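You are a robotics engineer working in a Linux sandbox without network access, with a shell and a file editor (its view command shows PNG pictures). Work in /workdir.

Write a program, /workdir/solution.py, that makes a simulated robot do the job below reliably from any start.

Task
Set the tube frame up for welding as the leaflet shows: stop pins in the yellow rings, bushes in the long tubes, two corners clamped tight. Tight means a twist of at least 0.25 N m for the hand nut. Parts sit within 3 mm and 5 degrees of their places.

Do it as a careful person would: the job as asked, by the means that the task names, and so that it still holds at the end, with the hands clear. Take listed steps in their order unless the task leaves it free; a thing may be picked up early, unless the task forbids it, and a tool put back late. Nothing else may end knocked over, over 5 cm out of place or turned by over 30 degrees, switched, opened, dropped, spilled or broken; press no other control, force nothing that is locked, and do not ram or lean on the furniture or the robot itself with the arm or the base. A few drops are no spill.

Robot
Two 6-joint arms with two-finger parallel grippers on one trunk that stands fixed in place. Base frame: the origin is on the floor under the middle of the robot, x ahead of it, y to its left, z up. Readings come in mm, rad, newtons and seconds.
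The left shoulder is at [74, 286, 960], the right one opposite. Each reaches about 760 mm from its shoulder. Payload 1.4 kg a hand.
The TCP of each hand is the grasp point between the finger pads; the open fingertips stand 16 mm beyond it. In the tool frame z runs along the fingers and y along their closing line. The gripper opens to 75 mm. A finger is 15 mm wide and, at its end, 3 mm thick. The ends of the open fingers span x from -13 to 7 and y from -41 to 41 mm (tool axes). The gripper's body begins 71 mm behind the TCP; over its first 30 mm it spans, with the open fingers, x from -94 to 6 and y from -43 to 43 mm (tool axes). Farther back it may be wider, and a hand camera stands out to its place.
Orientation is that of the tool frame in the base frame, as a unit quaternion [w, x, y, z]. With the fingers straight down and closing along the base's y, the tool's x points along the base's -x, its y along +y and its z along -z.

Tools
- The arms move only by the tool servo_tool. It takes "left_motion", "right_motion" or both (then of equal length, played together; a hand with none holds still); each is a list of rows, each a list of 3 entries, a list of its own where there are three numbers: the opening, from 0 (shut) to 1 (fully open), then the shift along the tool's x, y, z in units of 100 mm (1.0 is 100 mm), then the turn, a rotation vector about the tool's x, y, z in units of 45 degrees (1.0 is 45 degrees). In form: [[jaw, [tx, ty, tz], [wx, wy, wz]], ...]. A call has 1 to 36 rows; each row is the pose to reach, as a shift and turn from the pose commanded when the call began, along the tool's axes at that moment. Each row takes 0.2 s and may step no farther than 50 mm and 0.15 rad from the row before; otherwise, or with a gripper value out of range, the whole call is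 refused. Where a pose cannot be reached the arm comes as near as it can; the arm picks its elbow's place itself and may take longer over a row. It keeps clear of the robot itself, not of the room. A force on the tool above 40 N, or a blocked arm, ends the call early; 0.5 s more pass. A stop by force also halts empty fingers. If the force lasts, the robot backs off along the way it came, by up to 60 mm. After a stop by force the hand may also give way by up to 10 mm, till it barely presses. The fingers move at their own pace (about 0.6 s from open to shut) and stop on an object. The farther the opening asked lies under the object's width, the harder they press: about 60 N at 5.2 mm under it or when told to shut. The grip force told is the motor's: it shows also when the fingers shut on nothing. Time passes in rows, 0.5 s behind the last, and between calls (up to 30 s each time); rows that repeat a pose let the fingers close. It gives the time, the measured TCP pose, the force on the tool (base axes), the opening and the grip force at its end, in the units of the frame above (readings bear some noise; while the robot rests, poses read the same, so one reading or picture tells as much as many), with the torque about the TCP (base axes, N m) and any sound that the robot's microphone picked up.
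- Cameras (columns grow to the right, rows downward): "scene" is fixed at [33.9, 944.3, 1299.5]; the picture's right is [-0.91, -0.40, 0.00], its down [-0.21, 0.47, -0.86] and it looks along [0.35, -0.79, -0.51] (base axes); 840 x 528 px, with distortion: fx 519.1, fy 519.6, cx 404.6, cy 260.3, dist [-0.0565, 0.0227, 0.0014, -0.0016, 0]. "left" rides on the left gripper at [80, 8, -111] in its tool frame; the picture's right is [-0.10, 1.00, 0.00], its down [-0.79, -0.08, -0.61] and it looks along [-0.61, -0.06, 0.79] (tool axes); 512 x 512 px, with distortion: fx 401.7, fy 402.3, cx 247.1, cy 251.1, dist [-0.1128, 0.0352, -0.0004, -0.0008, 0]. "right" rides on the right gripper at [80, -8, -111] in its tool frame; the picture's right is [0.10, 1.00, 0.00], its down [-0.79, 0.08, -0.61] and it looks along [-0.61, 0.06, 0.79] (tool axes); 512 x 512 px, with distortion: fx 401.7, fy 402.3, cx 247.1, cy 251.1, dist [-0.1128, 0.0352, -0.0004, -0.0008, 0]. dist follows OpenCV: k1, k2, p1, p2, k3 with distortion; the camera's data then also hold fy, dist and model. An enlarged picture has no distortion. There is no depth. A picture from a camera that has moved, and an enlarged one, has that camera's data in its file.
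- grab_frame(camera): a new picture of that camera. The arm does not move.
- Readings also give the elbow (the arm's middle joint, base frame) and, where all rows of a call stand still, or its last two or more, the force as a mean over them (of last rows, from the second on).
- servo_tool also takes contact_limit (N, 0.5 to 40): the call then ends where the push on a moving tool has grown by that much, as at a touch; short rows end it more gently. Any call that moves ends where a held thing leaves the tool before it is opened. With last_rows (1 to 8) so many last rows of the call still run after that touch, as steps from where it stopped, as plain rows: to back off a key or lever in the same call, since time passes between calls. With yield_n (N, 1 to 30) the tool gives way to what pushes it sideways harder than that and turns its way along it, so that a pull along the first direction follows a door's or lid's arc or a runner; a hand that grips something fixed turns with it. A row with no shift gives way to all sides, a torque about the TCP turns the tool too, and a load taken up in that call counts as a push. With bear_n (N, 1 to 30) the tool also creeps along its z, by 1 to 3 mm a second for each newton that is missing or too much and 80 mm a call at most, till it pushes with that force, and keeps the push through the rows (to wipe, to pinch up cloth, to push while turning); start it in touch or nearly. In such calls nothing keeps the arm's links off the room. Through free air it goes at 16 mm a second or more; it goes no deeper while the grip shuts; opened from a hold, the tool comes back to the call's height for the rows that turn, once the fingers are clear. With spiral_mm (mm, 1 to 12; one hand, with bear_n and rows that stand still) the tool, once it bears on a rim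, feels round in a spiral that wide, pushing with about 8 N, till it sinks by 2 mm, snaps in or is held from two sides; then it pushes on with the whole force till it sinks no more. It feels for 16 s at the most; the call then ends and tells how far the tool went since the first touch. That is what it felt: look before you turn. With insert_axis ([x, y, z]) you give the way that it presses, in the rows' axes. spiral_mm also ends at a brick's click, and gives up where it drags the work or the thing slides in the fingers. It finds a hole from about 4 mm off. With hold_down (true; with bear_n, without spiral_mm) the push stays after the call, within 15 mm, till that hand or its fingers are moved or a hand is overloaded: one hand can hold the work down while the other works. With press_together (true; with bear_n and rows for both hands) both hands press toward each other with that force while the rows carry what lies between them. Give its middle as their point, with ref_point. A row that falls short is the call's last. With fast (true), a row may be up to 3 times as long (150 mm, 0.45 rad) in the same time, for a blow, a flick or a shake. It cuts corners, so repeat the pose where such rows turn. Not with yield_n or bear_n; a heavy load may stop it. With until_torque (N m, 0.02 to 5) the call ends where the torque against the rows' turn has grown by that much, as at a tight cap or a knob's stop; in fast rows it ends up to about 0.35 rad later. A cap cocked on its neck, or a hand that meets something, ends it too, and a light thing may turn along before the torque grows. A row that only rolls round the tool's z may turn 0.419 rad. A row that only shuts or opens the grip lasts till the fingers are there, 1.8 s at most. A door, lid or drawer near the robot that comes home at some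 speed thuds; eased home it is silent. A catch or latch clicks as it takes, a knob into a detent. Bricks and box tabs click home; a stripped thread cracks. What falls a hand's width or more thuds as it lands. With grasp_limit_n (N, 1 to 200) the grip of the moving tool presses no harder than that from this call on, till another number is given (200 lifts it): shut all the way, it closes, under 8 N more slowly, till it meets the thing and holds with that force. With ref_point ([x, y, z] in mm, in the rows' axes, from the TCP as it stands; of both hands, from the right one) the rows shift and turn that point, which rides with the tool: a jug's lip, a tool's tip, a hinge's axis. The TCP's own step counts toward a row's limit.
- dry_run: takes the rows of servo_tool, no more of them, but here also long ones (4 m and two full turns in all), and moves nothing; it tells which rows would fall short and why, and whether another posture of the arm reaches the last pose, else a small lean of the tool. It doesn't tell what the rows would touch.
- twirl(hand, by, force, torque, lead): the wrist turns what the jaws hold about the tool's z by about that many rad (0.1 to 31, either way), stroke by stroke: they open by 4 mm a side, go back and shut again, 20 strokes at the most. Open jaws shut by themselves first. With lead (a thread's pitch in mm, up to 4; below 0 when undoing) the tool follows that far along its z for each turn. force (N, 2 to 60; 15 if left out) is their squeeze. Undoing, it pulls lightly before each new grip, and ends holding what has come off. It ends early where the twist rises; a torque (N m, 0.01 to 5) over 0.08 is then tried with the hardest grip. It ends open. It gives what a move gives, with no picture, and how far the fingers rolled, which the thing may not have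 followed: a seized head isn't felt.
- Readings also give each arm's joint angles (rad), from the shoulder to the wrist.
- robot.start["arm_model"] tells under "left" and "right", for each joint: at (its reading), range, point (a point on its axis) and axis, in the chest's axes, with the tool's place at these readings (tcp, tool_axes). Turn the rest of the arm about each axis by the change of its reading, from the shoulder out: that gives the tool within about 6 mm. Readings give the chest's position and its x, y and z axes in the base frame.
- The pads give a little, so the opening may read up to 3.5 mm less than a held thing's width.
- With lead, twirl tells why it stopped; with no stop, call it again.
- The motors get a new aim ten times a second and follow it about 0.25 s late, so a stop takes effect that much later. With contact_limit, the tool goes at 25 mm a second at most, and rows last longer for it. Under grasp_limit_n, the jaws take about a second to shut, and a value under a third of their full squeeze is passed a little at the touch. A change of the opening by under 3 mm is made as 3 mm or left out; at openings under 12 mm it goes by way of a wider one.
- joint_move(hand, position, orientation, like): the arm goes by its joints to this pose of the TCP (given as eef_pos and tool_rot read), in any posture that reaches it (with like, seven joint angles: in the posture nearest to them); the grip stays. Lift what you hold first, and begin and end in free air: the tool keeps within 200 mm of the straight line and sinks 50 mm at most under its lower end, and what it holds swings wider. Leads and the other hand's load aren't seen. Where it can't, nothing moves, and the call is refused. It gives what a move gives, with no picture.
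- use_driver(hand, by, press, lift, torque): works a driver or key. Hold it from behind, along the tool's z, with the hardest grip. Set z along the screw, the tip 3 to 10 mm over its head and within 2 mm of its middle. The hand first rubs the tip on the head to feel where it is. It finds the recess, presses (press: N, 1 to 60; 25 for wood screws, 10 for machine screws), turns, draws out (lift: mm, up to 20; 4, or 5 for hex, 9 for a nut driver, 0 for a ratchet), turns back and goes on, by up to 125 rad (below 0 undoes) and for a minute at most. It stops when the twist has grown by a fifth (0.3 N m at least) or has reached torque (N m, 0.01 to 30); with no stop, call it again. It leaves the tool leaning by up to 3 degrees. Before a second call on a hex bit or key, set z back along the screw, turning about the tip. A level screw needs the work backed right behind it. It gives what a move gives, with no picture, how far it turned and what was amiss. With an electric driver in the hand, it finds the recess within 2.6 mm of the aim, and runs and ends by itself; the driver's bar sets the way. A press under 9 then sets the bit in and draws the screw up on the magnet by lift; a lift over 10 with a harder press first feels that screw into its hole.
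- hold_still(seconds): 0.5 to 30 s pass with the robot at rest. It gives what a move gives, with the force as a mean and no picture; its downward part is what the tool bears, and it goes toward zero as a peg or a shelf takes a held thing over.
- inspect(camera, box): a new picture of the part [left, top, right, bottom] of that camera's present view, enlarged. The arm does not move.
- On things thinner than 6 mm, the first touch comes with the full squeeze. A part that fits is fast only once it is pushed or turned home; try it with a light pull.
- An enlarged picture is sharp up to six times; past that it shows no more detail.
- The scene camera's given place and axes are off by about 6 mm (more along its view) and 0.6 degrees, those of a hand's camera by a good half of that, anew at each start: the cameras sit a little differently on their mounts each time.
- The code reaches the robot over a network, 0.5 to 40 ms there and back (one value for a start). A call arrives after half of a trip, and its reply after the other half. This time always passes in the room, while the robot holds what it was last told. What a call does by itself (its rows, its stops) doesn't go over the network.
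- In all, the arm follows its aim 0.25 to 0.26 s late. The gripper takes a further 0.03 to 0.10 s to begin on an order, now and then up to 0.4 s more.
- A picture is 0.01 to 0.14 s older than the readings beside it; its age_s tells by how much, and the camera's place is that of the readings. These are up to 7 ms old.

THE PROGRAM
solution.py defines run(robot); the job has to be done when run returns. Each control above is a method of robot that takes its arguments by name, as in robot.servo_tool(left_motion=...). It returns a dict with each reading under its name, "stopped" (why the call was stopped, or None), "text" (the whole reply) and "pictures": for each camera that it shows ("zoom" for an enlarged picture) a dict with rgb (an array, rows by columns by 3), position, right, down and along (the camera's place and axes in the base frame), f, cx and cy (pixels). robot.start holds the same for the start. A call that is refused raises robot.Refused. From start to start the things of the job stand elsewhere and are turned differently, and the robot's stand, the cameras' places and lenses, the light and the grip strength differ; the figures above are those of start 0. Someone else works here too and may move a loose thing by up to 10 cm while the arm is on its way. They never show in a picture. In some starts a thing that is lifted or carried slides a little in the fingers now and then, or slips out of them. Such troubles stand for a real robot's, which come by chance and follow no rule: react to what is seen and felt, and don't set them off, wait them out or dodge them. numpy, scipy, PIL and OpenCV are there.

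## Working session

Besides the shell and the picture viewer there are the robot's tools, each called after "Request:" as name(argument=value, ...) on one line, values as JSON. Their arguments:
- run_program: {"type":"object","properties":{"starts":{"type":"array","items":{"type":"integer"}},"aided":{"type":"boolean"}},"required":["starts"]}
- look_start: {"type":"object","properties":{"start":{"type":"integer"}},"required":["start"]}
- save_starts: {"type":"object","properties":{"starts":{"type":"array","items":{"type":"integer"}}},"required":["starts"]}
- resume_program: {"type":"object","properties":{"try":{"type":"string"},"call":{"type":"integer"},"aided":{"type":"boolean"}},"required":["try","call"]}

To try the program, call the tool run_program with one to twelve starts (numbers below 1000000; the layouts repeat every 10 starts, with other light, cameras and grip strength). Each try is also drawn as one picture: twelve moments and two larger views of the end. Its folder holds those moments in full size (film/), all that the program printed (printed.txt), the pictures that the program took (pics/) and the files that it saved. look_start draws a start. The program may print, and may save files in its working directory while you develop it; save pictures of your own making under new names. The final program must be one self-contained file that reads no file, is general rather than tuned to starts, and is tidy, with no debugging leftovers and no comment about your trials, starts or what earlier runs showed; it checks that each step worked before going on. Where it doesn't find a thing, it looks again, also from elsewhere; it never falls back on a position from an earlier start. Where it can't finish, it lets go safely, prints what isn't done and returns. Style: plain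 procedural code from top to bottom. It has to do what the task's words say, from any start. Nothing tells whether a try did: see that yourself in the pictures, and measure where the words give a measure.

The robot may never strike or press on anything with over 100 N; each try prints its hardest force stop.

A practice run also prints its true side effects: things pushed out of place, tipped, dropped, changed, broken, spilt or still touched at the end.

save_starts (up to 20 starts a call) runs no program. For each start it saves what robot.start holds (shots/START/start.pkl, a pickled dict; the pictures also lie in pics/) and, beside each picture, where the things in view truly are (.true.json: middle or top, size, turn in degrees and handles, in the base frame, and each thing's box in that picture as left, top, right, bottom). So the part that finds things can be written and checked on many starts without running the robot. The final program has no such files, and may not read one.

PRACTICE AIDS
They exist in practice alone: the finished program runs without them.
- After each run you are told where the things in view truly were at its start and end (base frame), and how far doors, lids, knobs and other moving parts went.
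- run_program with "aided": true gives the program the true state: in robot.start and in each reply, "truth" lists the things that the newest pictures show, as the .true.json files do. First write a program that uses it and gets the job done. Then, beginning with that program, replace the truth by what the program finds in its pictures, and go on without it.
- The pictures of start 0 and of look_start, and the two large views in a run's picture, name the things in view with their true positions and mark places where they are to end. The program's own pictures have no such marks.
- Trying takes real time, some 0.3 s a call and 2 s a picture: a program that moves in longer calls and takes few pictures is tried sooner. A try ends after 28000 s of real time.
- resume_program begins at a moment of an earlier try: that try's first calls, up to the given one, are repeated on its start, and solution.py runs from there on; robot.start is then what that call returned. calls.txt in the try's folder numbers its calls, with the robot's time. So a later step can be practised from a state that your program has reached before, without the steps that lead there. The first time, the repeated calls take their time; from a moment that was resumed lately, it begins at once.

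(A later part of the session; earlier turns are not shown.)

```bash
cd /workdir; cat src/p9*.py | tail -n +331
```

```text
    return max(plans, key=lambda plan: plan[0])[1:]


def sight_nut(hand, nut):
    """Measure the nut's height and turn on its stud."""
    view, heights = look(hand), height_map(STATE['things'], [nut])
    guesses = [shift(rise * Z) @ nut['T'] @ spin(Z, yaw * DEG) for rise in (0, -4, 4) for yaw in range(0, 60, 15)]
    fits = [refine([view], 'nut', T, shift(T[:3, 3]), [0.3, 0.3, 3, 1e-4, 1e-4, 0.15], heights) for T in guesses]
    score, fit = max(((match(view, 'nut', T, heights)[0], T) for T in fits), key=lambda found: found[0])
    say('NUT', hand, score, fit[:3, 3], nut['T'][2, 3], (yaw_of(fit) - yaw_of(nut['T'])) / DEG % 60)  # DBG
    if score < 0.5:
        nut['placed'] = False
        raise RuntimeError('a nut is not on its stud')
    nut['T'] = shift([*nut['T'][:2, 3], fit[2, 3]]) @ spin(Z, yaw_of(fit))
    return as_arm_sees(view)


def twist_borne(hand, middle):
    """Twist on by a few degrees and give the twist that the nut then bears, in N m."""
    arm, tool, twist = STATE[hand], tool_now(hand), 0
    for degrees in (4, 7, 10):
        if twist < 0.6:
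            steer(hand, circling(hand, middle, tool, -degrees * DEG)[-1:])
            twist = arm['torque'][2]
            say('  twist', degrees, step_of(tool_now(hand) @ inverse(tool))[5] / DEG, (arm['command'] - arm['read']) / DEG, arm['torque'])  # DBG
    relax(hand)
    arm['lost'] = False
    return twist


def screw_down(nut):
    """Look at the nut, then turn it stroke by stroke for two turns or until it is tight."""
    hand, grasp, first, last = plan_strokes(nut)
    arm, opening, tight = STATE[hand], GRIPS['nut'][0] + 22, False
    STATE['task'] = dict(hand=hand, thing=nut)
    travel(hand, hover(hand, shift(nut['T'][:3, 3]) @ spin(Z, (first + last) / 2) @ grasp, BODY, 45), opening)
    seen = sight_nut(hand, nut)
    yaw = first - (first - yaw_of(nut['T'])) % (60 * DEG)
    tool = seen @ shift(nut['T'][:3, 3]) @ spin(Z, yaw) @ grasp
    glide(hand, [shift(32 * Z) @ tool, tool], 0.5)
    for strokes_left in range(int(4 * np.pi / (first - last)), -1, -1):
        middle = carry(seen, [nut['T'][:3, 3]])[0]
        trim(hand, tool, PAD, (2, 2), 20)
        set_jaw(hand, 0)
        if abs(arm['width'] - GRIPS['nut'][0]) > 6:
            raise RuntimeError('the fingers did not close on a nut')
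        before = yaw_of(tool_now(hand) @ inverse(grasp))
        steer(hand, circling(hand, middle, tool, last - yaw), until_torque=0.6)
        say('  stroke', arm['width'], (yaw - last) / DEG, arm['lost'], arm['torque'], (tool_now(hand) @ inverse(grasp))[:3, 3] - middle)  # DBG
        tight = arm['lost'] and twist_borne(hand, middle) > 0.5
        turned = (before - yaw_of(tool_now(hand) @ inverse(grasp)) + 1) % (2 * np.pi) - 1
        nut['T'] = shift([0, 0, -PITCH * turned / 2 / np.pi]) @ nut['T'] @ spin(Z, -turned)
        set_jaw(hand, opening)
        if tight or not strokes_left:
            break
        back = first + 3 * DEG - (first + 3 * DEG - yaw_of(nut['T'])) % (60 * DEG)
        tool = seen @ shift(nut['T'][:3, 3]) @ spin(Z, back) @ grasp
        steer(hand, circling(hand, middle, tool, yaw - turned - back)[::-1])
        yaw = back
    rise(hand, 45)
    if tight:
        sight_nut(hand, nut)
        if nut['T'][2, 3] > NUT_HOME + 2:
            raise RuntimeError('a nut jams above its washer')
        nut['tight'] = True


# ---------------------------------------------------------------- the job

ORDER = ('pin', 'long tube', 'short tube', 'bush', 'bar', 'washer', 'nut')
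NUT_HOME = 63.0
# How far the tubes and bars may sit off their places before the parts of a kind go on.
ALLOWED = {'short tube': 1.1, 'bar': 1.4, 'washer': 1.9}


def goals_of(kind):
    if kind == 'pin':
        return [shift(hole + 1.5 * Z) for hole in GRID[RINGED]]
    if kind == 'long tube':
        return [spin(Z, angle) @ shift([0, 75.3, 12.5]) for angle in (np.pi / 2, -np.pi / 2)]
    if kind == 'short tube':
        return [spin(Z, angle) @ shift([0, 125.3, 12.5]) for angle in (0, np.pi)]
    if kind == 'bush':
        return [shift(tube['T'][:3, 3] * [1, 1, 0] + 21 * Z) for tube in placed('long tube')]
    return [shift(stud + {'bar': 32, 'washer': 43.5, 'nut': 72}[kind] * Z) @ spin(Z, np.pi / 4) for stud in STUDS]


def open_goals(kind):
    return [goal for goal in goals_of(kind) if all(length((thing['T'] - goal)[:2, 3]) > 20 for thing in placed(kind))]


def nearest_goal(thing):
    return min(goals_of(thing['kind']), key=lambda goal: length((thing['T'] - goal)[:3, 3]), default=shift(999 * Z))


def turn_to(kind, T, goal):
    """The least turn about the vertical that makes a long part lie as at the goal."""
    period = SHAPES[kind]['period'] * DEG
    return (yaw_of(goal) - yaw_of(T) + period / 2) % period - period / 2 if span_of(kind) else 0


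def misplacement(thing):
    """How far the part is from its nearest goal, and by how many degrees it is turned against that. A nut may be
    screwed down."""
    kind, T, goal = thing['kind'], thing['T'], nearest_goal(thing)
    away = (T - goal)[:3, 3] * [1, 1, kind != 'nut' or T[2, 3] < NUT_HOME - 5]
    return length(away), (abs(turn_to(kind, T, goal)) + np.arccos(min(T[2, 2], 1))) / DEG


def measure_frame():
    """Measure the tubes and bars on the plate from above. Gives them, each with the score of its fit."""
    tubes = placed('long tube') + placed('short tube')
    things = tubes + placed('bar')
    spots = np.vstack([carry(thing['T'], np.outer([-2, 0, 2], span_of(thing['kind']) * X) + 12 * Z)
                       for thing in things])
    views = look_over(spots, max(len(tubes), 3), 260)
    for thing in things:
        kind, heights = thing['kind'], height_map(STATE['things'], [thing])
        thing['score'], T = locate(views, kind, [(0, thing['T'])], 6, heights)
        if thing['score'] > 0.4:
            thing['T'] = refine(views, kind, T, shift(T[:3, 3]), doubt_of(kind, T, 1.5, 0.1), heights)
        if len(tubes) < 4 and ends_fit(views, thing) < 0.5:
            thing['score'] = 0
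    if len(tubes) == 4:
        fit_mitres(views, tubes)
    for thing in things: say('INSPECT', thing['kind'], thing['score'], thing['T'][:3, 3], yaw_of(thing['T']) / DEG, *misplacement(thing))  # DBG
    return things


def badness(thing, allowed):
    """Above 1, the part sits too far off its place. A tube's turn counts by what it makes at the ends."""
    away, turned = misplacement(thing)
    return max(away, turned * (2 * span_of(thing['kind']) * DEG if 'tube' in thing['kind'] else 0.7)) / allowed


def true_up(kind):
    """Before the parts of this kind go on, slide the tubes and bars that sit badly into their places. One that is
    far off has to be set again. The demands ease with each round."""
    allowed = min(ALLOWED[kind] + 0.15 * STATE['rounds'][kind], 2.6)
    things = sorted(measure_frame(), key=lambda thing: -badness(thing, allowed))
    STATE['rounds'][kind] += 1
    STATE['trued'][kind] = STATE['rounds'][kind] > 9 or badness(things[0], allowed) < 1
    for thing in things:
        if thing['score'] < 0.45 and is_free(thing):
            STATE['trued'][kind], thing['placed'] = False, False
            review(thing, 150)
            mark_found(thing['kind'])
            return
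    for thing in things[:2 * (not STATE['trued'][kind])]:
        if badness(thing, allowed) >= 1:
            STATE['task'] = move = plan_nudge(thing)
            if move:
                say('NUDGE', thing['kind'], move['hand'], move['grasp']['tool'][:3, 3], move['gaps'])  # DBG
                nudge(move)
            elif badness(thing, 2.6) > 1 and is_free(thing):
                thing['placed'] = False


def is_free(thing):
    """Whether nothing of a later step rests on the part or hems it in."""
    return not placed({'long tube': 'bush', 'short tube': 'bar', 'bar': 'washer'}[thing['kind']])


def set_one(kind):
    """Make one move towards the open goals of this kind: set a part, shift it to a handier place, or seek one.
    Parts that lie on the plate go first, as they may be in the way."""
    loose = [thing for thing in STATE['things'] if thing['kind'] == kind and not thing['placed']]
    loose = [thing for thing in loose if (abs(thing['T'][:2, 3]) < [128, 178]).all()] or loose
    checkpoint(kind)  # DBG
    for thorough in (False, True):
        moves = [move for thing in loose for move in [plan_move(thing, open_goals(kind), thorough)] if move]
        move = min(moves, key=lambda move: move['cost'], default=dict(cost=np.inf, take=np.inf))
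        if move['cost'] < 3.5:
            break
    drags = [plan_drag(thing) for thing in loose] if move['take'] > 4.5 else []
    drags = [plan for plan in drags if plan and plan['cost'] < move['take']]
    if drags:
        STATE['task'] = plan = min(drags, key=lambda plan: plan['cost'])
        STATE['setbacks'] += 0.7
        say('DRAG', kind, plan['thing']['T'][:3, 3], plan['thing']['T'][:3, 2], plan['hand'], plan['cost'], plan['ease'], plan['depth'], plan['way'], plan['angles'])  # DBG
        drag(plan)
    elif moves:
        STATE['task'] = move
        say('MOVE', kind, move['thing']['T'][:3, 3], move['place'][:2, 3], describe(move))  # DBG
        take(move)
        put(move)
        if move['final']:
            STATE.update(setbacks=0, drags=[])
    else:
        STATE['setbacks'] += 4
        say('SEARCH', kind, [thing['T'][:3, 3] for thing in loose])  # DBG
        for thing in loose:
            forget(thing)
        search([kind], look_over(table_spots(36), 12))
        mark_found(kind)


def mark_found(kind):
    """A part that is found at its goal counts as placed."""
    for thing in STATE['things']:
        if thing['kind'] == kind and not thing['placed'] and max(misplacement(thing)) < 5:
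            thing['placed'] = True


def recover():
    """Get the hand clear after a mishap. A part that it still holds goes back to where it came from; any other is
    sought round the place where it was last."""
    task = STATE['task']
    if not task:
        for hand in SIDE:
            if STATE[hand]['lost']:
                jump(hand, joints_for(hand, shift(30 * Z) @ tool_now(hand)))
        return
    hand, thing = task['hand'], task['thing']
    arm = STATE[hand]
    if arm['held'] and arm['width'] > 10 and not task.get('returning'):
        task['returning'], STATE['trued'][thing['kind']] = True, False
        rise(hand, 40)
        put(dict(task, place=thing['T'], left=task['taken'], final=False, gaps=task['gaps'][::-1]))
        return
    if arm['held']:
        thing['T'] = shift(tool_now(hand)[:3, 3])
        let_go(hand, arm['width'] + 10)
    else:
        set_jaw(hand, max(arm['jaw'], arm['width'] + 10))
        rise(hand, 45)
    if not thing['placed']:
        review(thing, 150 if STATE['setbacks'] < 3 else 240)
        mark_found(thing['kind'])


def next_step():
    """Do the next thing that the leaflet's order asks for. False once nothing is left."""
    if 'table' not in STATE:
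        take_stock()
        return True
    for kind in ORDER:
        if kind in ALLOWED and not STATE['trued'][kind]:
            checkpoint(kind)  # DBG
            true_up(kind)
            return True
        if len(placed(kind)) < PARTS[kind]:
            set_one(kind)
            return True
    for nut in placed('nut'):
        if not nut.get('tight'):
            checkpoint('nut')  # DBG
            screw_down(nut)
            return True
    measure_frame()
    return False


def report():
    for kind in ORDER:
        if len(placed(kind)) < PARTS[kind]:
            print(f'Not done: {PARTS[kind] - len(placed(kind))} of {PARTS[kind]} of the kind {kind} are not set.')
        for thing in placed(kind):
            if span_of(kind) and (misplacement(thing)[0] > 3 or misplacement(thing)[1] > 5):
                print(f'Not done: a {kind} sits {misplacement(thing)[0]:.1f} mm off its place.')
            if kind == 'nut' and not thing.get('tight'):
                print('Not done: a nut is not tight.')


def work():
    troubled = False
    for step in itertools.count():
        try:
            if troubled:
                recover()
            STATE['task'], troubled = None, False
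            if STATE['setbacks'] > 18 or step > 150 or not next_step():
                for hand in SIDE:
                    park(hand)
                return
        except Exception as mishap:
            if not isinstance(mishap, (RuntimeError, STATE['robot'].Refused)): say('MISHAP BUG', traceback.format_exc())  # DBG
            say('MISHAP', mishap)  # DBG
            STATE['setbacks'], troubled = STATE['setbacks'] + 1, True
            if STATE['setbacks'] > 25:
                print(f'Giving up: {mishap}.')
                return


def run(robot):
    STATE.clear()
    STATE.update(robot=robot, things=[], eyes=[np.zeros(3)], empty=[], drags=[], task=None, setbacks=0,
                 rounds=dict.fromkeys(ALLOWED, 0), trued=dict.fromkeys(ALLOWED, False), dice=np.random.default_rng(0))
    for hand in SIDE:
        STATE[hand] = dict(name=hand, jaw=75, held=None, parked=True, lost=False, leads=np.outer([1, -1], FRICTION_LAG))
    note(robot.start)
    work()
    report()
```

```bash
cd /workdir; cat src/p0*.py src/p1*.py src/p2*.py; cat t96.py; cat lib.py; cat dbg.py
```

```text
"""Set a tube frame up for welding on a hole plate, with two soft arms and their hand cameras.

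Lengths are in mm, angles in rad unless they are named degrees, poses are 4 x 4 matrices.
The world frame lies in the middle of the plate's top, x away from the robot, y along the plate.
"""
import functools
import itertools

import cv2
import numpy as np
from scipy.optimize import least_squares
from scipy.spatial.transform import Rotation

DEG = np.pi / 180
X, Y, Z = np.eye(3)
STATE = {}


# ---------------------------------------------------------------- poses

def turn(vector):
    vector = np.asarray(vector, float)
    T = np.tile(np.eye(4), vector.shape[:-1] + (1, 1))
    T[..., :3, :3] = Rotation.from_rotvec(vector.reshape(-1, 3)).as_matrix().reshape(vector.shape + (3,))
    return T


def spin(axis, angle):
    return turn(np.multiply.outer(angle, axis))


def shift(vector):
    vector = np.asarray(vector, float)
    T = np.tile(np.eye(4), vector.shape[:-1] + (1, 1))
    T[..., :3, 3] = vector
    return T


def inverse(T):
    return np.linalg.inv(T)


def carry(T, points):
    return np.asarray(points, float) @ np.swapaxes(T[..., :3, :3], -1, -2) + T[..., None, :3, 3]


def pose_of(step):
    return shift(step[..., :3]) @ turn(step[..., 3:])


def step_of(T):
    rotation = Rotation.from_matrix(T[..., :3, :3].reshape(-1, 3, 3)).as_rotvec()
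    return np.concatenate([T[..., :3, 3], rotation.reshape(T.shape[:-2] + (3,))], -1)


def length(vectors):
    return np.linalg.norm(vectors, axis=-1)


def unit(vector):
    return vector / (length(vector) + 1e-9)


def yaw_of(T):
    return np.arctan2(T[1, 0], T[0, 0])


def about(place, angle):
    """The turn about the vertical through the place."""
    return shift(place) @ spin(Z, angle) @ shift(-place)


def downward(place, yaw, lean=0.0):
    """Tool pose with the fingers down, leaning towards the direction yaw, the camera behind them."""
    return shift(place) @ spin(Z, yaw) @ spin(Y, np.pi - lean)


# ---------------------------------------------------------------- the arm's model

SIDE = {'left': 1, 'right': -1}
LOWEST = np.array([-2.58, -1.535, 0.26, -1.535, 0.035, -2.059])
HIGHEST = np.array([2.58, 2.059, 3.054, 1.535, 3.106, 2.059])
UPPER_ARM, FOREARM, ELBOW_CRANK = 264.0, np.hypot(245, 60), np.arctan2(60, 245)
STIFFNESS = np.array([80e3, 80e3, 80e3, 10e3, 10e3, 10e3])
FRICTION_LAG = np.array([0.2, 0.7, 0.38, 0.25, 0.38, 0.33]) * DEG
MOUNT = {'left': pose_of(np.array([80, 8, -111, -0.4962, -0.5473, 1.6018])),
         'right': pose_of(np.array([80, -8, -111, -0.5333, -0.4835, 1.4155]))}
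# Rows: joint offsets, sag per N m, play along the drive, play under weight, camera mount, shoulder.
ERROR_MEAN = np.array([[0, .8, 0, 1.4, 0, 0], [0, .05, -.02, .44, .11, 0], [-.18, -.05, -.02, -.02, -.05, -.02],
                       [0, 0, 0, .1, .16, 0], [0, 0, 0, 0, 0, 0], [0, 0, 0, 0, -.9, 0]]) * DEG
ERROR_SPREAD = np.array([[.01, .8, .8, 3, 1.5, 4], [0, .05, .05, .25, .2, 0], [.08, .06, .05, .05, .05, .05],
                         [0, 0, 0, .15, .15, 0], [2.2 / DEG, 2.2 / DEG, 4.5 / DEG, .3, .3, .3],
                         [30 / DEG, 30 / DEG, 30 / DEG, .3, .35, 8]]) * DEG


def shoulder(hand):
    return shift([60, 300 * SIDE[hand], 960])


def chain(q):
    """The frames behind the joints 2 to 5, and the tool's, seen from the shoulder."""
    upper = spin(Z, q[..., 0]) @ shift([20, 0, 0]) @ spin(Y, q[..., 1])
    fore = upper @ shift([0, 0, UPPER_ARM]) @ spin(Y, q[..., 2] - np.pi / 2)
    pitch = fore @ shift([245, 0, 60]) @ spin(Y, q[..., 3] - np.pi / 2)
    wrist = pitch @ shift([0, 0, -74]) @ spin(X, np.pi / 2 - q[..., 4])
    return upper, fore, pitch, wrist, wrist @ spin(Z, -q[..., 5]) @ spin(Y, np.pi) @ shift([44, 0, 166.3])


def unchain(T):
    """Joint angles for tool poses seen from the shoulder; beyond reach the elbow comes out straight."""
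    x, y, z = T[..., :3, 0], T[..., :3, 1], T[..., :3, 2]
    wrist = T[..., :3, 3] - 44 * x - 166.3 * z
    q1 = np.arctan2(wrist[..., 1], wrist[..., 0])
    c, s = np.cos(q1), np.sin(q1)
    pitch = np.arctan2(z[..., 0] * c + z[..., 1] * s, -z[..., 2])
    q5 = np.arccos(np.clip(z[..., 1] * c - z[..., 0] * s, -1, 1))
    axis = np.stack([np.cos(pitch) * c, np.cos(pitch) * s, np.sin(pitch)], -1)
    q6 = np.arctan2((y * axis).sum(-1), -(x * axis).sum(-1))
    out, up = length(wrist[..., :2]) - 20 - 74 * np.sin(pitch), wrist[..., 2] + 74 * np.cos(pitch)
    bend = np.arccos(np.clip((out ** 2 + up ** 2 - UPPER_ARM ** 2 - FOREARM ** 2) / (2 * UPPER_ARM * FOREARM), -1, 1))
    q2 = np.arctan2(out, up) - np.arctan2(FOREARM * np.sin(bend), UPPER_ARM + FOREARM * np.cos(bend))
    q3 = bend + ELBOW_CRANK
    return np.stack([q1, q2, q3, np.pi - pitch - q2 - q3, q5, q6], -1)


def weight_torques(q):
    """What the arm's own weight puts on each joint, less its usual value, in N m."""
    frames = chain(q)
    a, b, c, d, _ = (T[..., :3, 3] for T in frames)
    masses = [(1, (a + b) / 2, 1.0), (2, b, 0.5), (2, (b + c) / 2, 0.7), (3, c, 0.4), (4, d, 0.4),
              (4, d + 70 * frames[4][..., :3, 2], 0.7)]
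    torques = np.zeros(q.shape) - [0, 10, 4.7, 0, 0, 0]
    for joint, T in enumerate(frames[:4], 1):
        axis = T[..., :3, 1] if joint < 4 else -T[..., :3, 0]
        for link, middle, kg in masses:
            if link >= joint:
                torques[..., joint] += (np.cross(middle - T[..., :3, 3], -9.81e-3 * kg * Z) * axis).sum(-1)
    return torques


def joint_errors(errors, torques, drive):
    return errors[0] + errors[1] * torques + errors[2] * drive + errors[3] * np.tanh(torques / 0.1)


def arm_base(hand, errors):
    return STATE['floor'] @ shoulder(hand) @ pose_of(errors[5])


def true_tool(hand, q, drive=0.0):
    """Where the tool truly is when the motors read q; drive is the way each motor last pushed."""
    errors = STATE[hand]['errors']
    return arm_base(hand, errors) @ chain(q + joint_errors(errors, weight_torques(q), drive))[-1]


def joints_for(hand, T, drive=0.0):
    errors = STATE[hand]['errors']
    q = unchain(inverse(arm_base(hand, errors)) @ T)
    return q - joint_errors(errors, weight_torques(q - errors[0]), drive)


def within_range(q):
    """The nearest joint angles that may be commanded; a straight elbow would read as a great force."""
    return np.clip(q, np.maximum(LOWEST + 0.01, [-9, -9, ELBOW_CRANK + 0.22, -9, -9, -9]), HIGHEST - 0.01)


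def crowding(hand, T):
    """By how much the hand's camera comes too near to the arm's own shoulder."""
    camera = T[..., :3, 3] + T[..., :3, :3] @ [95, 0, -125]
    return np.maximum(0, 100 - length(camera[..., :2] - arm_base(hand, STATE[hand]['errors'])[:2, 3]))


def strain(hand, T):
    """What a tool pose costs: nothing well within the joints' ranges, more towards their ends, infinite beyond."""
    errors = STATE[hand]['errors']
    q = unchain(inverse(arm_base(hand, errors)) @ T) - errors[0]
    slack = np.minimum(np.minimum(q - LOWEST, HIGHEST - q).min(-1), (q[..., 2] - ELBOW_CRANK - 0.16) / 2.5)
    return np.where((slack > 0.06) & (crowding(hand, T) == 0), (np.maximum(0, 0.22 - slack) / 0.12) ** 2, np.inf)


def slopes(q):
    """How the tool moves along and about its own axes with each joint."""
    return step_of(inverse(chain(q)[-1]) @ chain(q + 1e-5 * np.eye(6))[-1]).T / 1e-5


def mount(hand):
    return MOUNT[hand] @ pose_of(STATE[hand]['errors'][4])


# ---------------------------------------------------------------- shapes

TABLE = -34.0
TALLEST = TABLE + 41
GRID = np.array([(x, y, 0) for x in range(-100, 101, 50) for y in range(-150, 151, 50)], float)
RINGED = np.array([(abs(x), abs(y)) in ((50, 150), (100, 100)) for x, y, _ in GRID])
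STUDS = np.array([(50, -100, 0), (-50, 100, 0)], float)
STUD_TOP, PITCH = 60.0, 1.5
BRIGHT, STEEL = np.ones(3) / 3, np.zeros(3)


def circle(radius, z, count=32):
    angle = np.arange(count) * 2 * np.pi / count
    return np.stack([radius * np.cos(angle), radius * np.sin(angle), np.full(count, float(z))], 1)


def lathe(*profile):
    return np.vstack([circle(radius, z) for radius, z in profile])


def box(xs, ys, zs):
    return np.array(list(itertools.product(xs, ys, zs)), float)


def tube_shape(half, holed):
    """A mitred square tube along x, its long side towards +y. Faces run anticlockwise seen from outside."""
    top = np.array([(half, 12.5, 12.5), (-half, 12.5, 12.5), (25 - half, -12.5, 12.5), (half - 25, -12.5, 12.5)])
    bottom = top * [1, 1, -1]
    faces = [(top, Z), (np.array([top[1], top[0], bottom[0], bottom[1]]), Y),
             (np.array([top[3], top[2], bottom[2], bottom[3]]), -Y)]
    faces += [(circle(8, 12.5)[::-1], Z)] * holed
    return dict(solids=[np.vstack([top, bottom])], faces=faces, tint=STEEL, hue=None, period=360,
                rests=[(0, 12.5), (90, 12.5), (-90, 12.5)])


def nut_solids():
    lobe = lathe((8, -0.8), (8, 13), (7, 14)) + [13, 0, 0]
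    return [lathe((11, -15), (11, -1)), lathe((18.3, -1), (18.3, 13), (12, 15))] + list(
        carry(spin(Z, np.arange(6) * np.pi / 3), lobe))


def leaflet_shape():
    edge, rise = box((0,), (-211, 211), (0,)), np.array([150, 0, 260])
    strips = [np.vstack([edge + rise * k / 20, edge + rise * (k + 1) / 20]) for k in range(20)]
    return dict(solids=strips, seen=[np.vstack([edge, edge + rise])], faces=[], tint=BRIGHT, period=360, rests=[(0, 6)])


# solids are convex; tint weighs the colours so that the part stands out from its surroundings; faces are brighter
# than what borders them when they look up; rests are (roll in degrees, height of the origin); period is the turn,
# in degrees, after which the upright part looks the same; shank is the length that sinks into a hole.
SHAPES = {
    'pin': dict(solids=[lathe((6.4, -20.5), (7.85, -18), (7.85, -1.5)), lathe((12, -1.5), (12, 16.5), (9.5, 20.5))],
                faces=[(circle(9.5, 20.5), Z), (circle(6.4, -20.5), -Z)], tint=STEEL, hue=None, period=0, shank=19,
                rests=[(0, 20.5), (90, 12), (180, 20.5)]),
    'bush': dict(solids=[lathe((6.4, -19), (7.85, -16.5), (7.85, 4)), lathe((12, 4), (12, 18), (11, 19))],
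                 faces=[(circle(4, 19)[::-1], Z)], tint=np.array([.5, .5, -1]), hue=43, period=0, shank=23,
                 rests=[(0, 19), (79, 11), (180, 19)]),
    'washer': dict(solids=[lathe((13, -4.05), (13, 4.05))], tint=STEEL, hue=None, period=0,
                   faces=[(circle(13, 4.05), Z), (circle(5.2, 4.5)[::-1], Z)], rests=[(0, 4.5), (90, 13)]),
    'bar': dict(solids=[box((-50, 50), (-11, 11), (-7, 7))], faces=[(circle(5.6, 7)[::-1], Z)],
                tint=np.array([1., -1, 0]), hue=22, period=180, rests=[(0, 7), (90, 11)]),
    'nut': dict(solids=nut_solids(), faces=[], tint=np.array([1., -1, 0]), hue=2, period=60,
                rests=[(0, 15), (90, 19.3), (60, 17.1), (180, 15)]),
    'long tube': tube_shape(137, True),
    'short tube': tube_shape(87, False),
    'rack': dict(solids=[box((-117, 117), (-45, 45), (-15, 15))], extras=[box((-137, 137), (-13, 13), (-5,))],
                 faces=[], tint=np.array([-1., 0, 1]), hue=213, period=180, rests=[(0, 15)]),
    'leaflet': leaflet_shape(),
}

# A finger's cross-sections from its tip: tool z, its back edge's x, its thickness. Its front edge lies at x = 7.
FINGER = np.array([(16, -5, 3), (9, -13, 3.5), (1, -20, 5), (-12, -30, 6.5), (-31, -45, 13), (-43, -58, 19),
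                   (-52, -75, 23), (-56, -95, 24), (-70, -95, 26)], float)


def finger_solids(width):
    slices = [box((back, 7), (width / 2, width / 2 + thick), (z,)) for z, back, thick in FINGER]
    return [np.vstack(pair) * [1, side, 1] for side in (1, -1) for pair in zip(slices, slices[1:])]


from lib import *
for n,s,c in ((26,82,733),(23,62,788),(24,72,680),(26,82,754),(26,82,772)):
    getstate(n,s,c);w=[t for t in STATE['things'] if t['kind']=='washer' and not t['placed']][0]
    maps=surroundings([w]);whole=surroundings();base=arm_base('right',STATE['right']['errors'])[:3,3]
    print(s,c,w['T'][:3,3],'dist',length((w['T'][:3,3]-base)[:2]),base[2])
    every=box(range(-40,41,5),np.arange(45,76,2.5),range(-120,121,15))*DEG
    for depth in (2,3,4,6):
      out=[]
      for deg in (150,165,180,195,210):
        way=spin(Z,deg*DEG)[:3,0];touch=w['T'][:3,3]-13*way+4*Z
        places,risk=hooked(every,way,depth);tools=shift(touch+places+4*way)@slanted(every)
        c_=touch_costs('right',tools,maps)+strain('right',shift(35*Z)@tools)
        i=c_.argmin();out.append('%d: %.1f %s'%(deg,c_[i],(every[i]/DEG).round(1)) if np.isfinite(c_[i]) else '-')
      print('  ',depth,out)
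import pickle,json,glob,time,sys,os
for _f in sorted(glob.glob('/workdir/src/p*.py')): exec(compile(open(_f).read(),_f,'exec'))
np.set_printoptions(precision=2,suppress=True,linewidth=220)
def tcp(r,h):
    w,x,y,z=r[h+'_tool_rot'];T=shift(r[h+'_eef_pos']);T[:3,:3]=Rotation.from_quat([x,y,z,w]).as_matrix();return T
def mk(p,R):
    T=shift(p);T[:3,:3]=R;return T
def load(f):
    p=json.load(open(f+'.json'));p['rgb']=cv2.imread(f+'.png')[...,::-1].copy();return p
def readcam(p):
    R=np.stack([p['right'],p['down'],p['along']],1);u,_,v=np.linalg.svd(R);return mk(p['position'],u@v)
def truth(s):
    T={}
    for c in('scene','left','right'):
        for t in json.load(open(f'/workdir/shots/{s}/pics/000_{c}.true.json'))['things']: T[(t['name'],tuple(t['centre']))]=t
    return list(T.values())
def kind_of(n): return n if 'tube' in n else n.split()[-1]
def tile(ims,nc,sc=1):
    ims=[cv2.resize(np.clip(i,0,255).astype(np.uint8),None,fx=sc,fy=sc,interpolation=cv2.INTER_AREA if sc<1 else cv2.INTER_CUBIC) for i in ims]
    H=max(i.shape[0] for i in ims);W=max(i.shape[1] for i in ims);o=np.zeros((H*((len(ims)+nc-1)//nc),W*nc,3),np.uint8)
    for k,i in enumerate(ims):o[k//nc*H:k//nc*H+i.shape[0],k%nc*W:k%nc*W+i.shape[1]]=i if i.ndim==3 else i[...,None]
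    return o[...,::-1]
def loadv(s):
    S,V=pickle.load(open(f'/tmp/v{s}.pkl','rb'));STATE.clear();STATE.update(S)
    return V
def mosaic(V,z,x0=-420,x1=420,y0=-760,y1=760,cell=1.5,best=True):
    xs=np.arange(x1,x0,-cell);ys=np.arange(y1,y0,-cell);P=np.stack(np.broadcast_arrays(xs[:,None],ys[None],z+0.),-1);acc=0;W=0
    for v in V:
        uv=pixels(v,P);d=P-v['camera'][:3,3];w=visible(v,uv)*(-d[...,2]/length(d))**(12 if best else 1)*(d@v['camera'][:3,2]>0)
        acc=acc+w[...,None]*colours_at(v,uv);W=W+w
    return acc/np.maximum(W,1e-12)[...,None]
PLATE={0:(480,100),1:(380,-200),2:(530,50),3:(480,100),4:(530,50),5:(430,100),6:(480,100),7:(380,-200),8:(480,100),9:(530,50)}
def draw(v,kind,T,heights=None,im=None,sc=1,col=(0,255,0)):
    p,n,t,_=outline(v,kind,T,heights)
    for a in pixels(v,p): cv2.circle(im,tuple(np.round(((a+.5)*sc-.5)*16).astype(int)),12,col,-1,cv2.LINE_AA,4)
def crop(v,kind,T,heights=None,size=150,mm=None):
    c=pixels(v,T[None,:3,3])[0];r=v['K'][0,0]*(mm or np.abs(np.vstack(SHAPES[kind]['solids'])).max()*1.3+8)/length(T[:3,3]-v['camera'][:3,3]);s=size/2/r
    M=np.array([[s,0,size/2-s*c[0]],[0,s,size/2-s*c[1]]]);im=np.clip(255*(np.maximum(cv2.warpAffine(v['rgb']/FINE,M,(size,size),flags=cv2.INTER_CUBIC),0)/255)**.7,0,255).astype(np.uint8)
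    p,n,t,_=outline(v,kind,T,heights)
    for a in pixels(v,p): cv2.circle(im,tuple(np.round((M@[*a,1])*16).astype(int).tolist()),10,(0,255,0),-1,cv2.LINE_AA,4)
    return im
def fileview(f,h='right',width=75):
    p=load(f);return make_view(h,p,unchain(inverse(shoulder(h))@readcam(p)@inverse(MOUNT[h])),0.,width)
def snap_to(v,k,T0,H=None,r=12,gap=3.):
    p,n,ti,_=outline(v,k,T0,H);d=np.stack(np.meshgrid(np.arange(-r,r+.1,1.),np.arange(-r,r+.1,1.),[0]),-1).reshape(-1,3)
    return shift(d[contrast(v,pixels(v,p+d[:,None]),n,ti,gap).mean(1).argmax()])@T0
def rundir(n,s): return '/workdir/runs/%03d_start%d'%(n,s)
def getstate(n,s,call=None):
    f=sorted(glob.glob(rundir(n,s)+'/state_*.pkl'))
    f=f[-1] if call is None else [g for g in f if int(g[-8:-4])<=call][-1]
    STATE.clear();STATE.update(pickle.load(open(f,'rb')));return int(f[-8:-4])
def getlog(n,s):
    L=pickle.load(open(rundir(n,s)+'/log.pkl','rb'))
    for i,v in enumerate(L['views']): v.setdefault('index',i+1-len(L['views']))
    return L
def getview(n,s,lv):
    f=sorted([g for g in glob.glob(rundir(n,s)+'/pics/*.png') if '/000_' not in g],key=lambda g:int(os.path.basename(g).split('_')[0]))[lv['index']-1][:-4]
    v=make_view(lv['hand'],load(f),lv['q'],lv['drive'],lv['width']);v['call']=lv['call'];v['model']=v['camera'];v['logged']=lv['camera'];return v
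def versus(s,things):
    TR=truth(s%10);o={}
    for p in things:
        k=p['kind'];tr=[t for t in TR if kind_of(t['name'])==k];c=p['T'][:3,3]+[*PLATE[s%10],774];t=min(tr,key=lambda t:length(t['centre']-c)) if tr else None
        e=length(t['centre']-c) if t else 99
        o.setdefault(k,[]).append('%.2f:%s%s'%(p.get('score',0),'%.0f'%e if e<20 else '(%d,%d)'%tuple(p['T'][:2,3]),'' if p['T'][2,2]>.9 else 'L%.1f'%p['T'][2,2])+('!' if e<20 and (t['tilt']>5)!=(p['T'][2,2]<.9) else ''))
    return ' | '.join(k[:5]+' '+' '.join(v) for k,v in o.items())
def getviews(n,s,lo=0,hi=10**6):
    V=[]
    for lv in getlog(n,s)['views']:
        if lo<=lv['call']<=hi: v=getview(n,s,lv);v['camera']=v['logged'];V.append(v)
    return V
def pic(v): return np.clip(255*(np.maximum(v['rgb']/FINE,0)/255)**.7,0,255).astype(np.uint8)
_getstate=getstate
def getstate(n,s,call=None):
    c=_getstate(n,s,call)
    if 'table' in STATE and not isinstance(STATE['table'],tuple): STATE['table']=STATE['table'][:,0].min(0),STATE['table'][:,0].max(0)
    return c
_getstate2=getstate
def getstate(n,s,call=None):
    c=_getstate2(n,s,call);STATE.setdefault('empty',[]);STATE.setdefault('drags',[]);return c


# ---- development only
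import pickle, time, os, traceback
np.set_printoptions(precision=2, suppress=True, linewidth=200)
LOG = dict(moves=[], views=[], calls=0, t=0, pics=0)
def say(*a):
    with open('log.txt', 'a') as f: print('[%d %.0fs %s]' % (LOG['calls'], LOG['t'], time.strftime('%M:%S')), *[round(float(x), 2) if isinstance(x, (float, np.floating)) else x for x in a], file=f)
def log_move(hand, commands, reply):
    a = STATE[hand]
    LOG['moves'].append(dict(hand=hand, call=LOG['calls'], before=a['command'], commands=commands, read=a['read'], held=a['held'] and a['held']['kind'], force=reply[hand + '_wrist_force'], torque=reply[hand + '_ft_torque'], width=a['width'], jaw=a['jaw'], stopped=reply['stopped'], t=reply['t']))
    if reply['stopped'] or 'short' in reply['text'] or 'heard' in reply['text'] or 'sound' in reply['text']: say('REPLY', ' | '.join(l for l in reply['text'].split('\n') if not l.startswith(('left_', 'right_', 'chest', 't:')))[:400])
def log_view(view):
    view['call'] = LOG['calls']; LOG['views'].append(view)
    if len(LOG['views']) > 2: LOG['views'][-3] = light(LOG['views'][-3])
def light(view):
    return {k: v for k, v in view.items() if k not in ('rgb', 'frame', 'free')}
def checkpoint(tag):
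    S = {k: v for k, v in STATE.items() if k not in ('robot', 'views')}
    pickle.dump(S, open('state_%04d.pkl' % LOG['calls'], 'wb')); say('checkpoint', tag)
    flush()
def flush():
    pickle.dump(dict(moves=LOG['moves'], views=[light(v) for v in LOG['views']]), open('log.pkl', 'wb'))
def off(hand, tool, point=10 * Z):
    T = tool_now(hand); d = carry(T, [point])[0] - carry(tool, [point])[0]
    x = tool[:3, 1] * [1, 1, 0]; x /= length(x)
    return np.r_[d @ np.cross(x, Z), d @ x, d[2], step_of(inverse(tool) @ T)[3:] / DEG]
def describe(m):
    f = lambda T: '%d/%d' % (np.degrees(np.arccos(np.clip(-(T @ m['grasp']['tool'])[2, 2], -1, 1))) * -np.sign((T @ m['grasp']['tool'])[2, 0] + 1e-6), np.degrees(np.arcsin(np.clip((T @ m['grasp']['tool'])[2, 1], -1, 1))))
    return '%s %.1f [%s>%s gaps %s]' % (m['hand'], m['cost'], f(m['taken']), f(m['left']), m['gaps']) + ' ROUGH %d' % m['grasp']['width'] * int(m['grasp']['rough'])
def resume(robot, path, calls):
    STATE.update(pickle.load(open(path, 'rb'))); STATE['robot'] = robot; LOG['calls'] = calls; note(robot.start)
T0 = time.time(); CAP = [6000, 1900]
class Counted:
    def __init__(self, robot): self.r = robot; self.start = robot.start; self.Refused = robot.Refused
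    def __getattr__(self, name):
        def call(**k):
            if os.path.exists('/workdir/STOP') or os.path.exists('STOP') or time.time() - T0 > CAP[0] or LOG['calls'] > CAP[1]: raise KeyboardInterrupt('cap')
            r = getattr(self.r, name)(**k); LOG['calls'] += 1; LOG['t'] = r.get('t', LOG['t']); LOG['last'] = r
            return r
        return call
_run = run
def run(robot):
    try: _run(Counted(robot))
    except BaseException: say(traceback.format_exc()); print(traceback.format_exc()[-600:])
    checkpoint('end')
    import resource; say('memory', resource.getrusage(0).ru_maxrss // 1000, 'cpu', time.process_time(), 'real', time.time() - T0)
```

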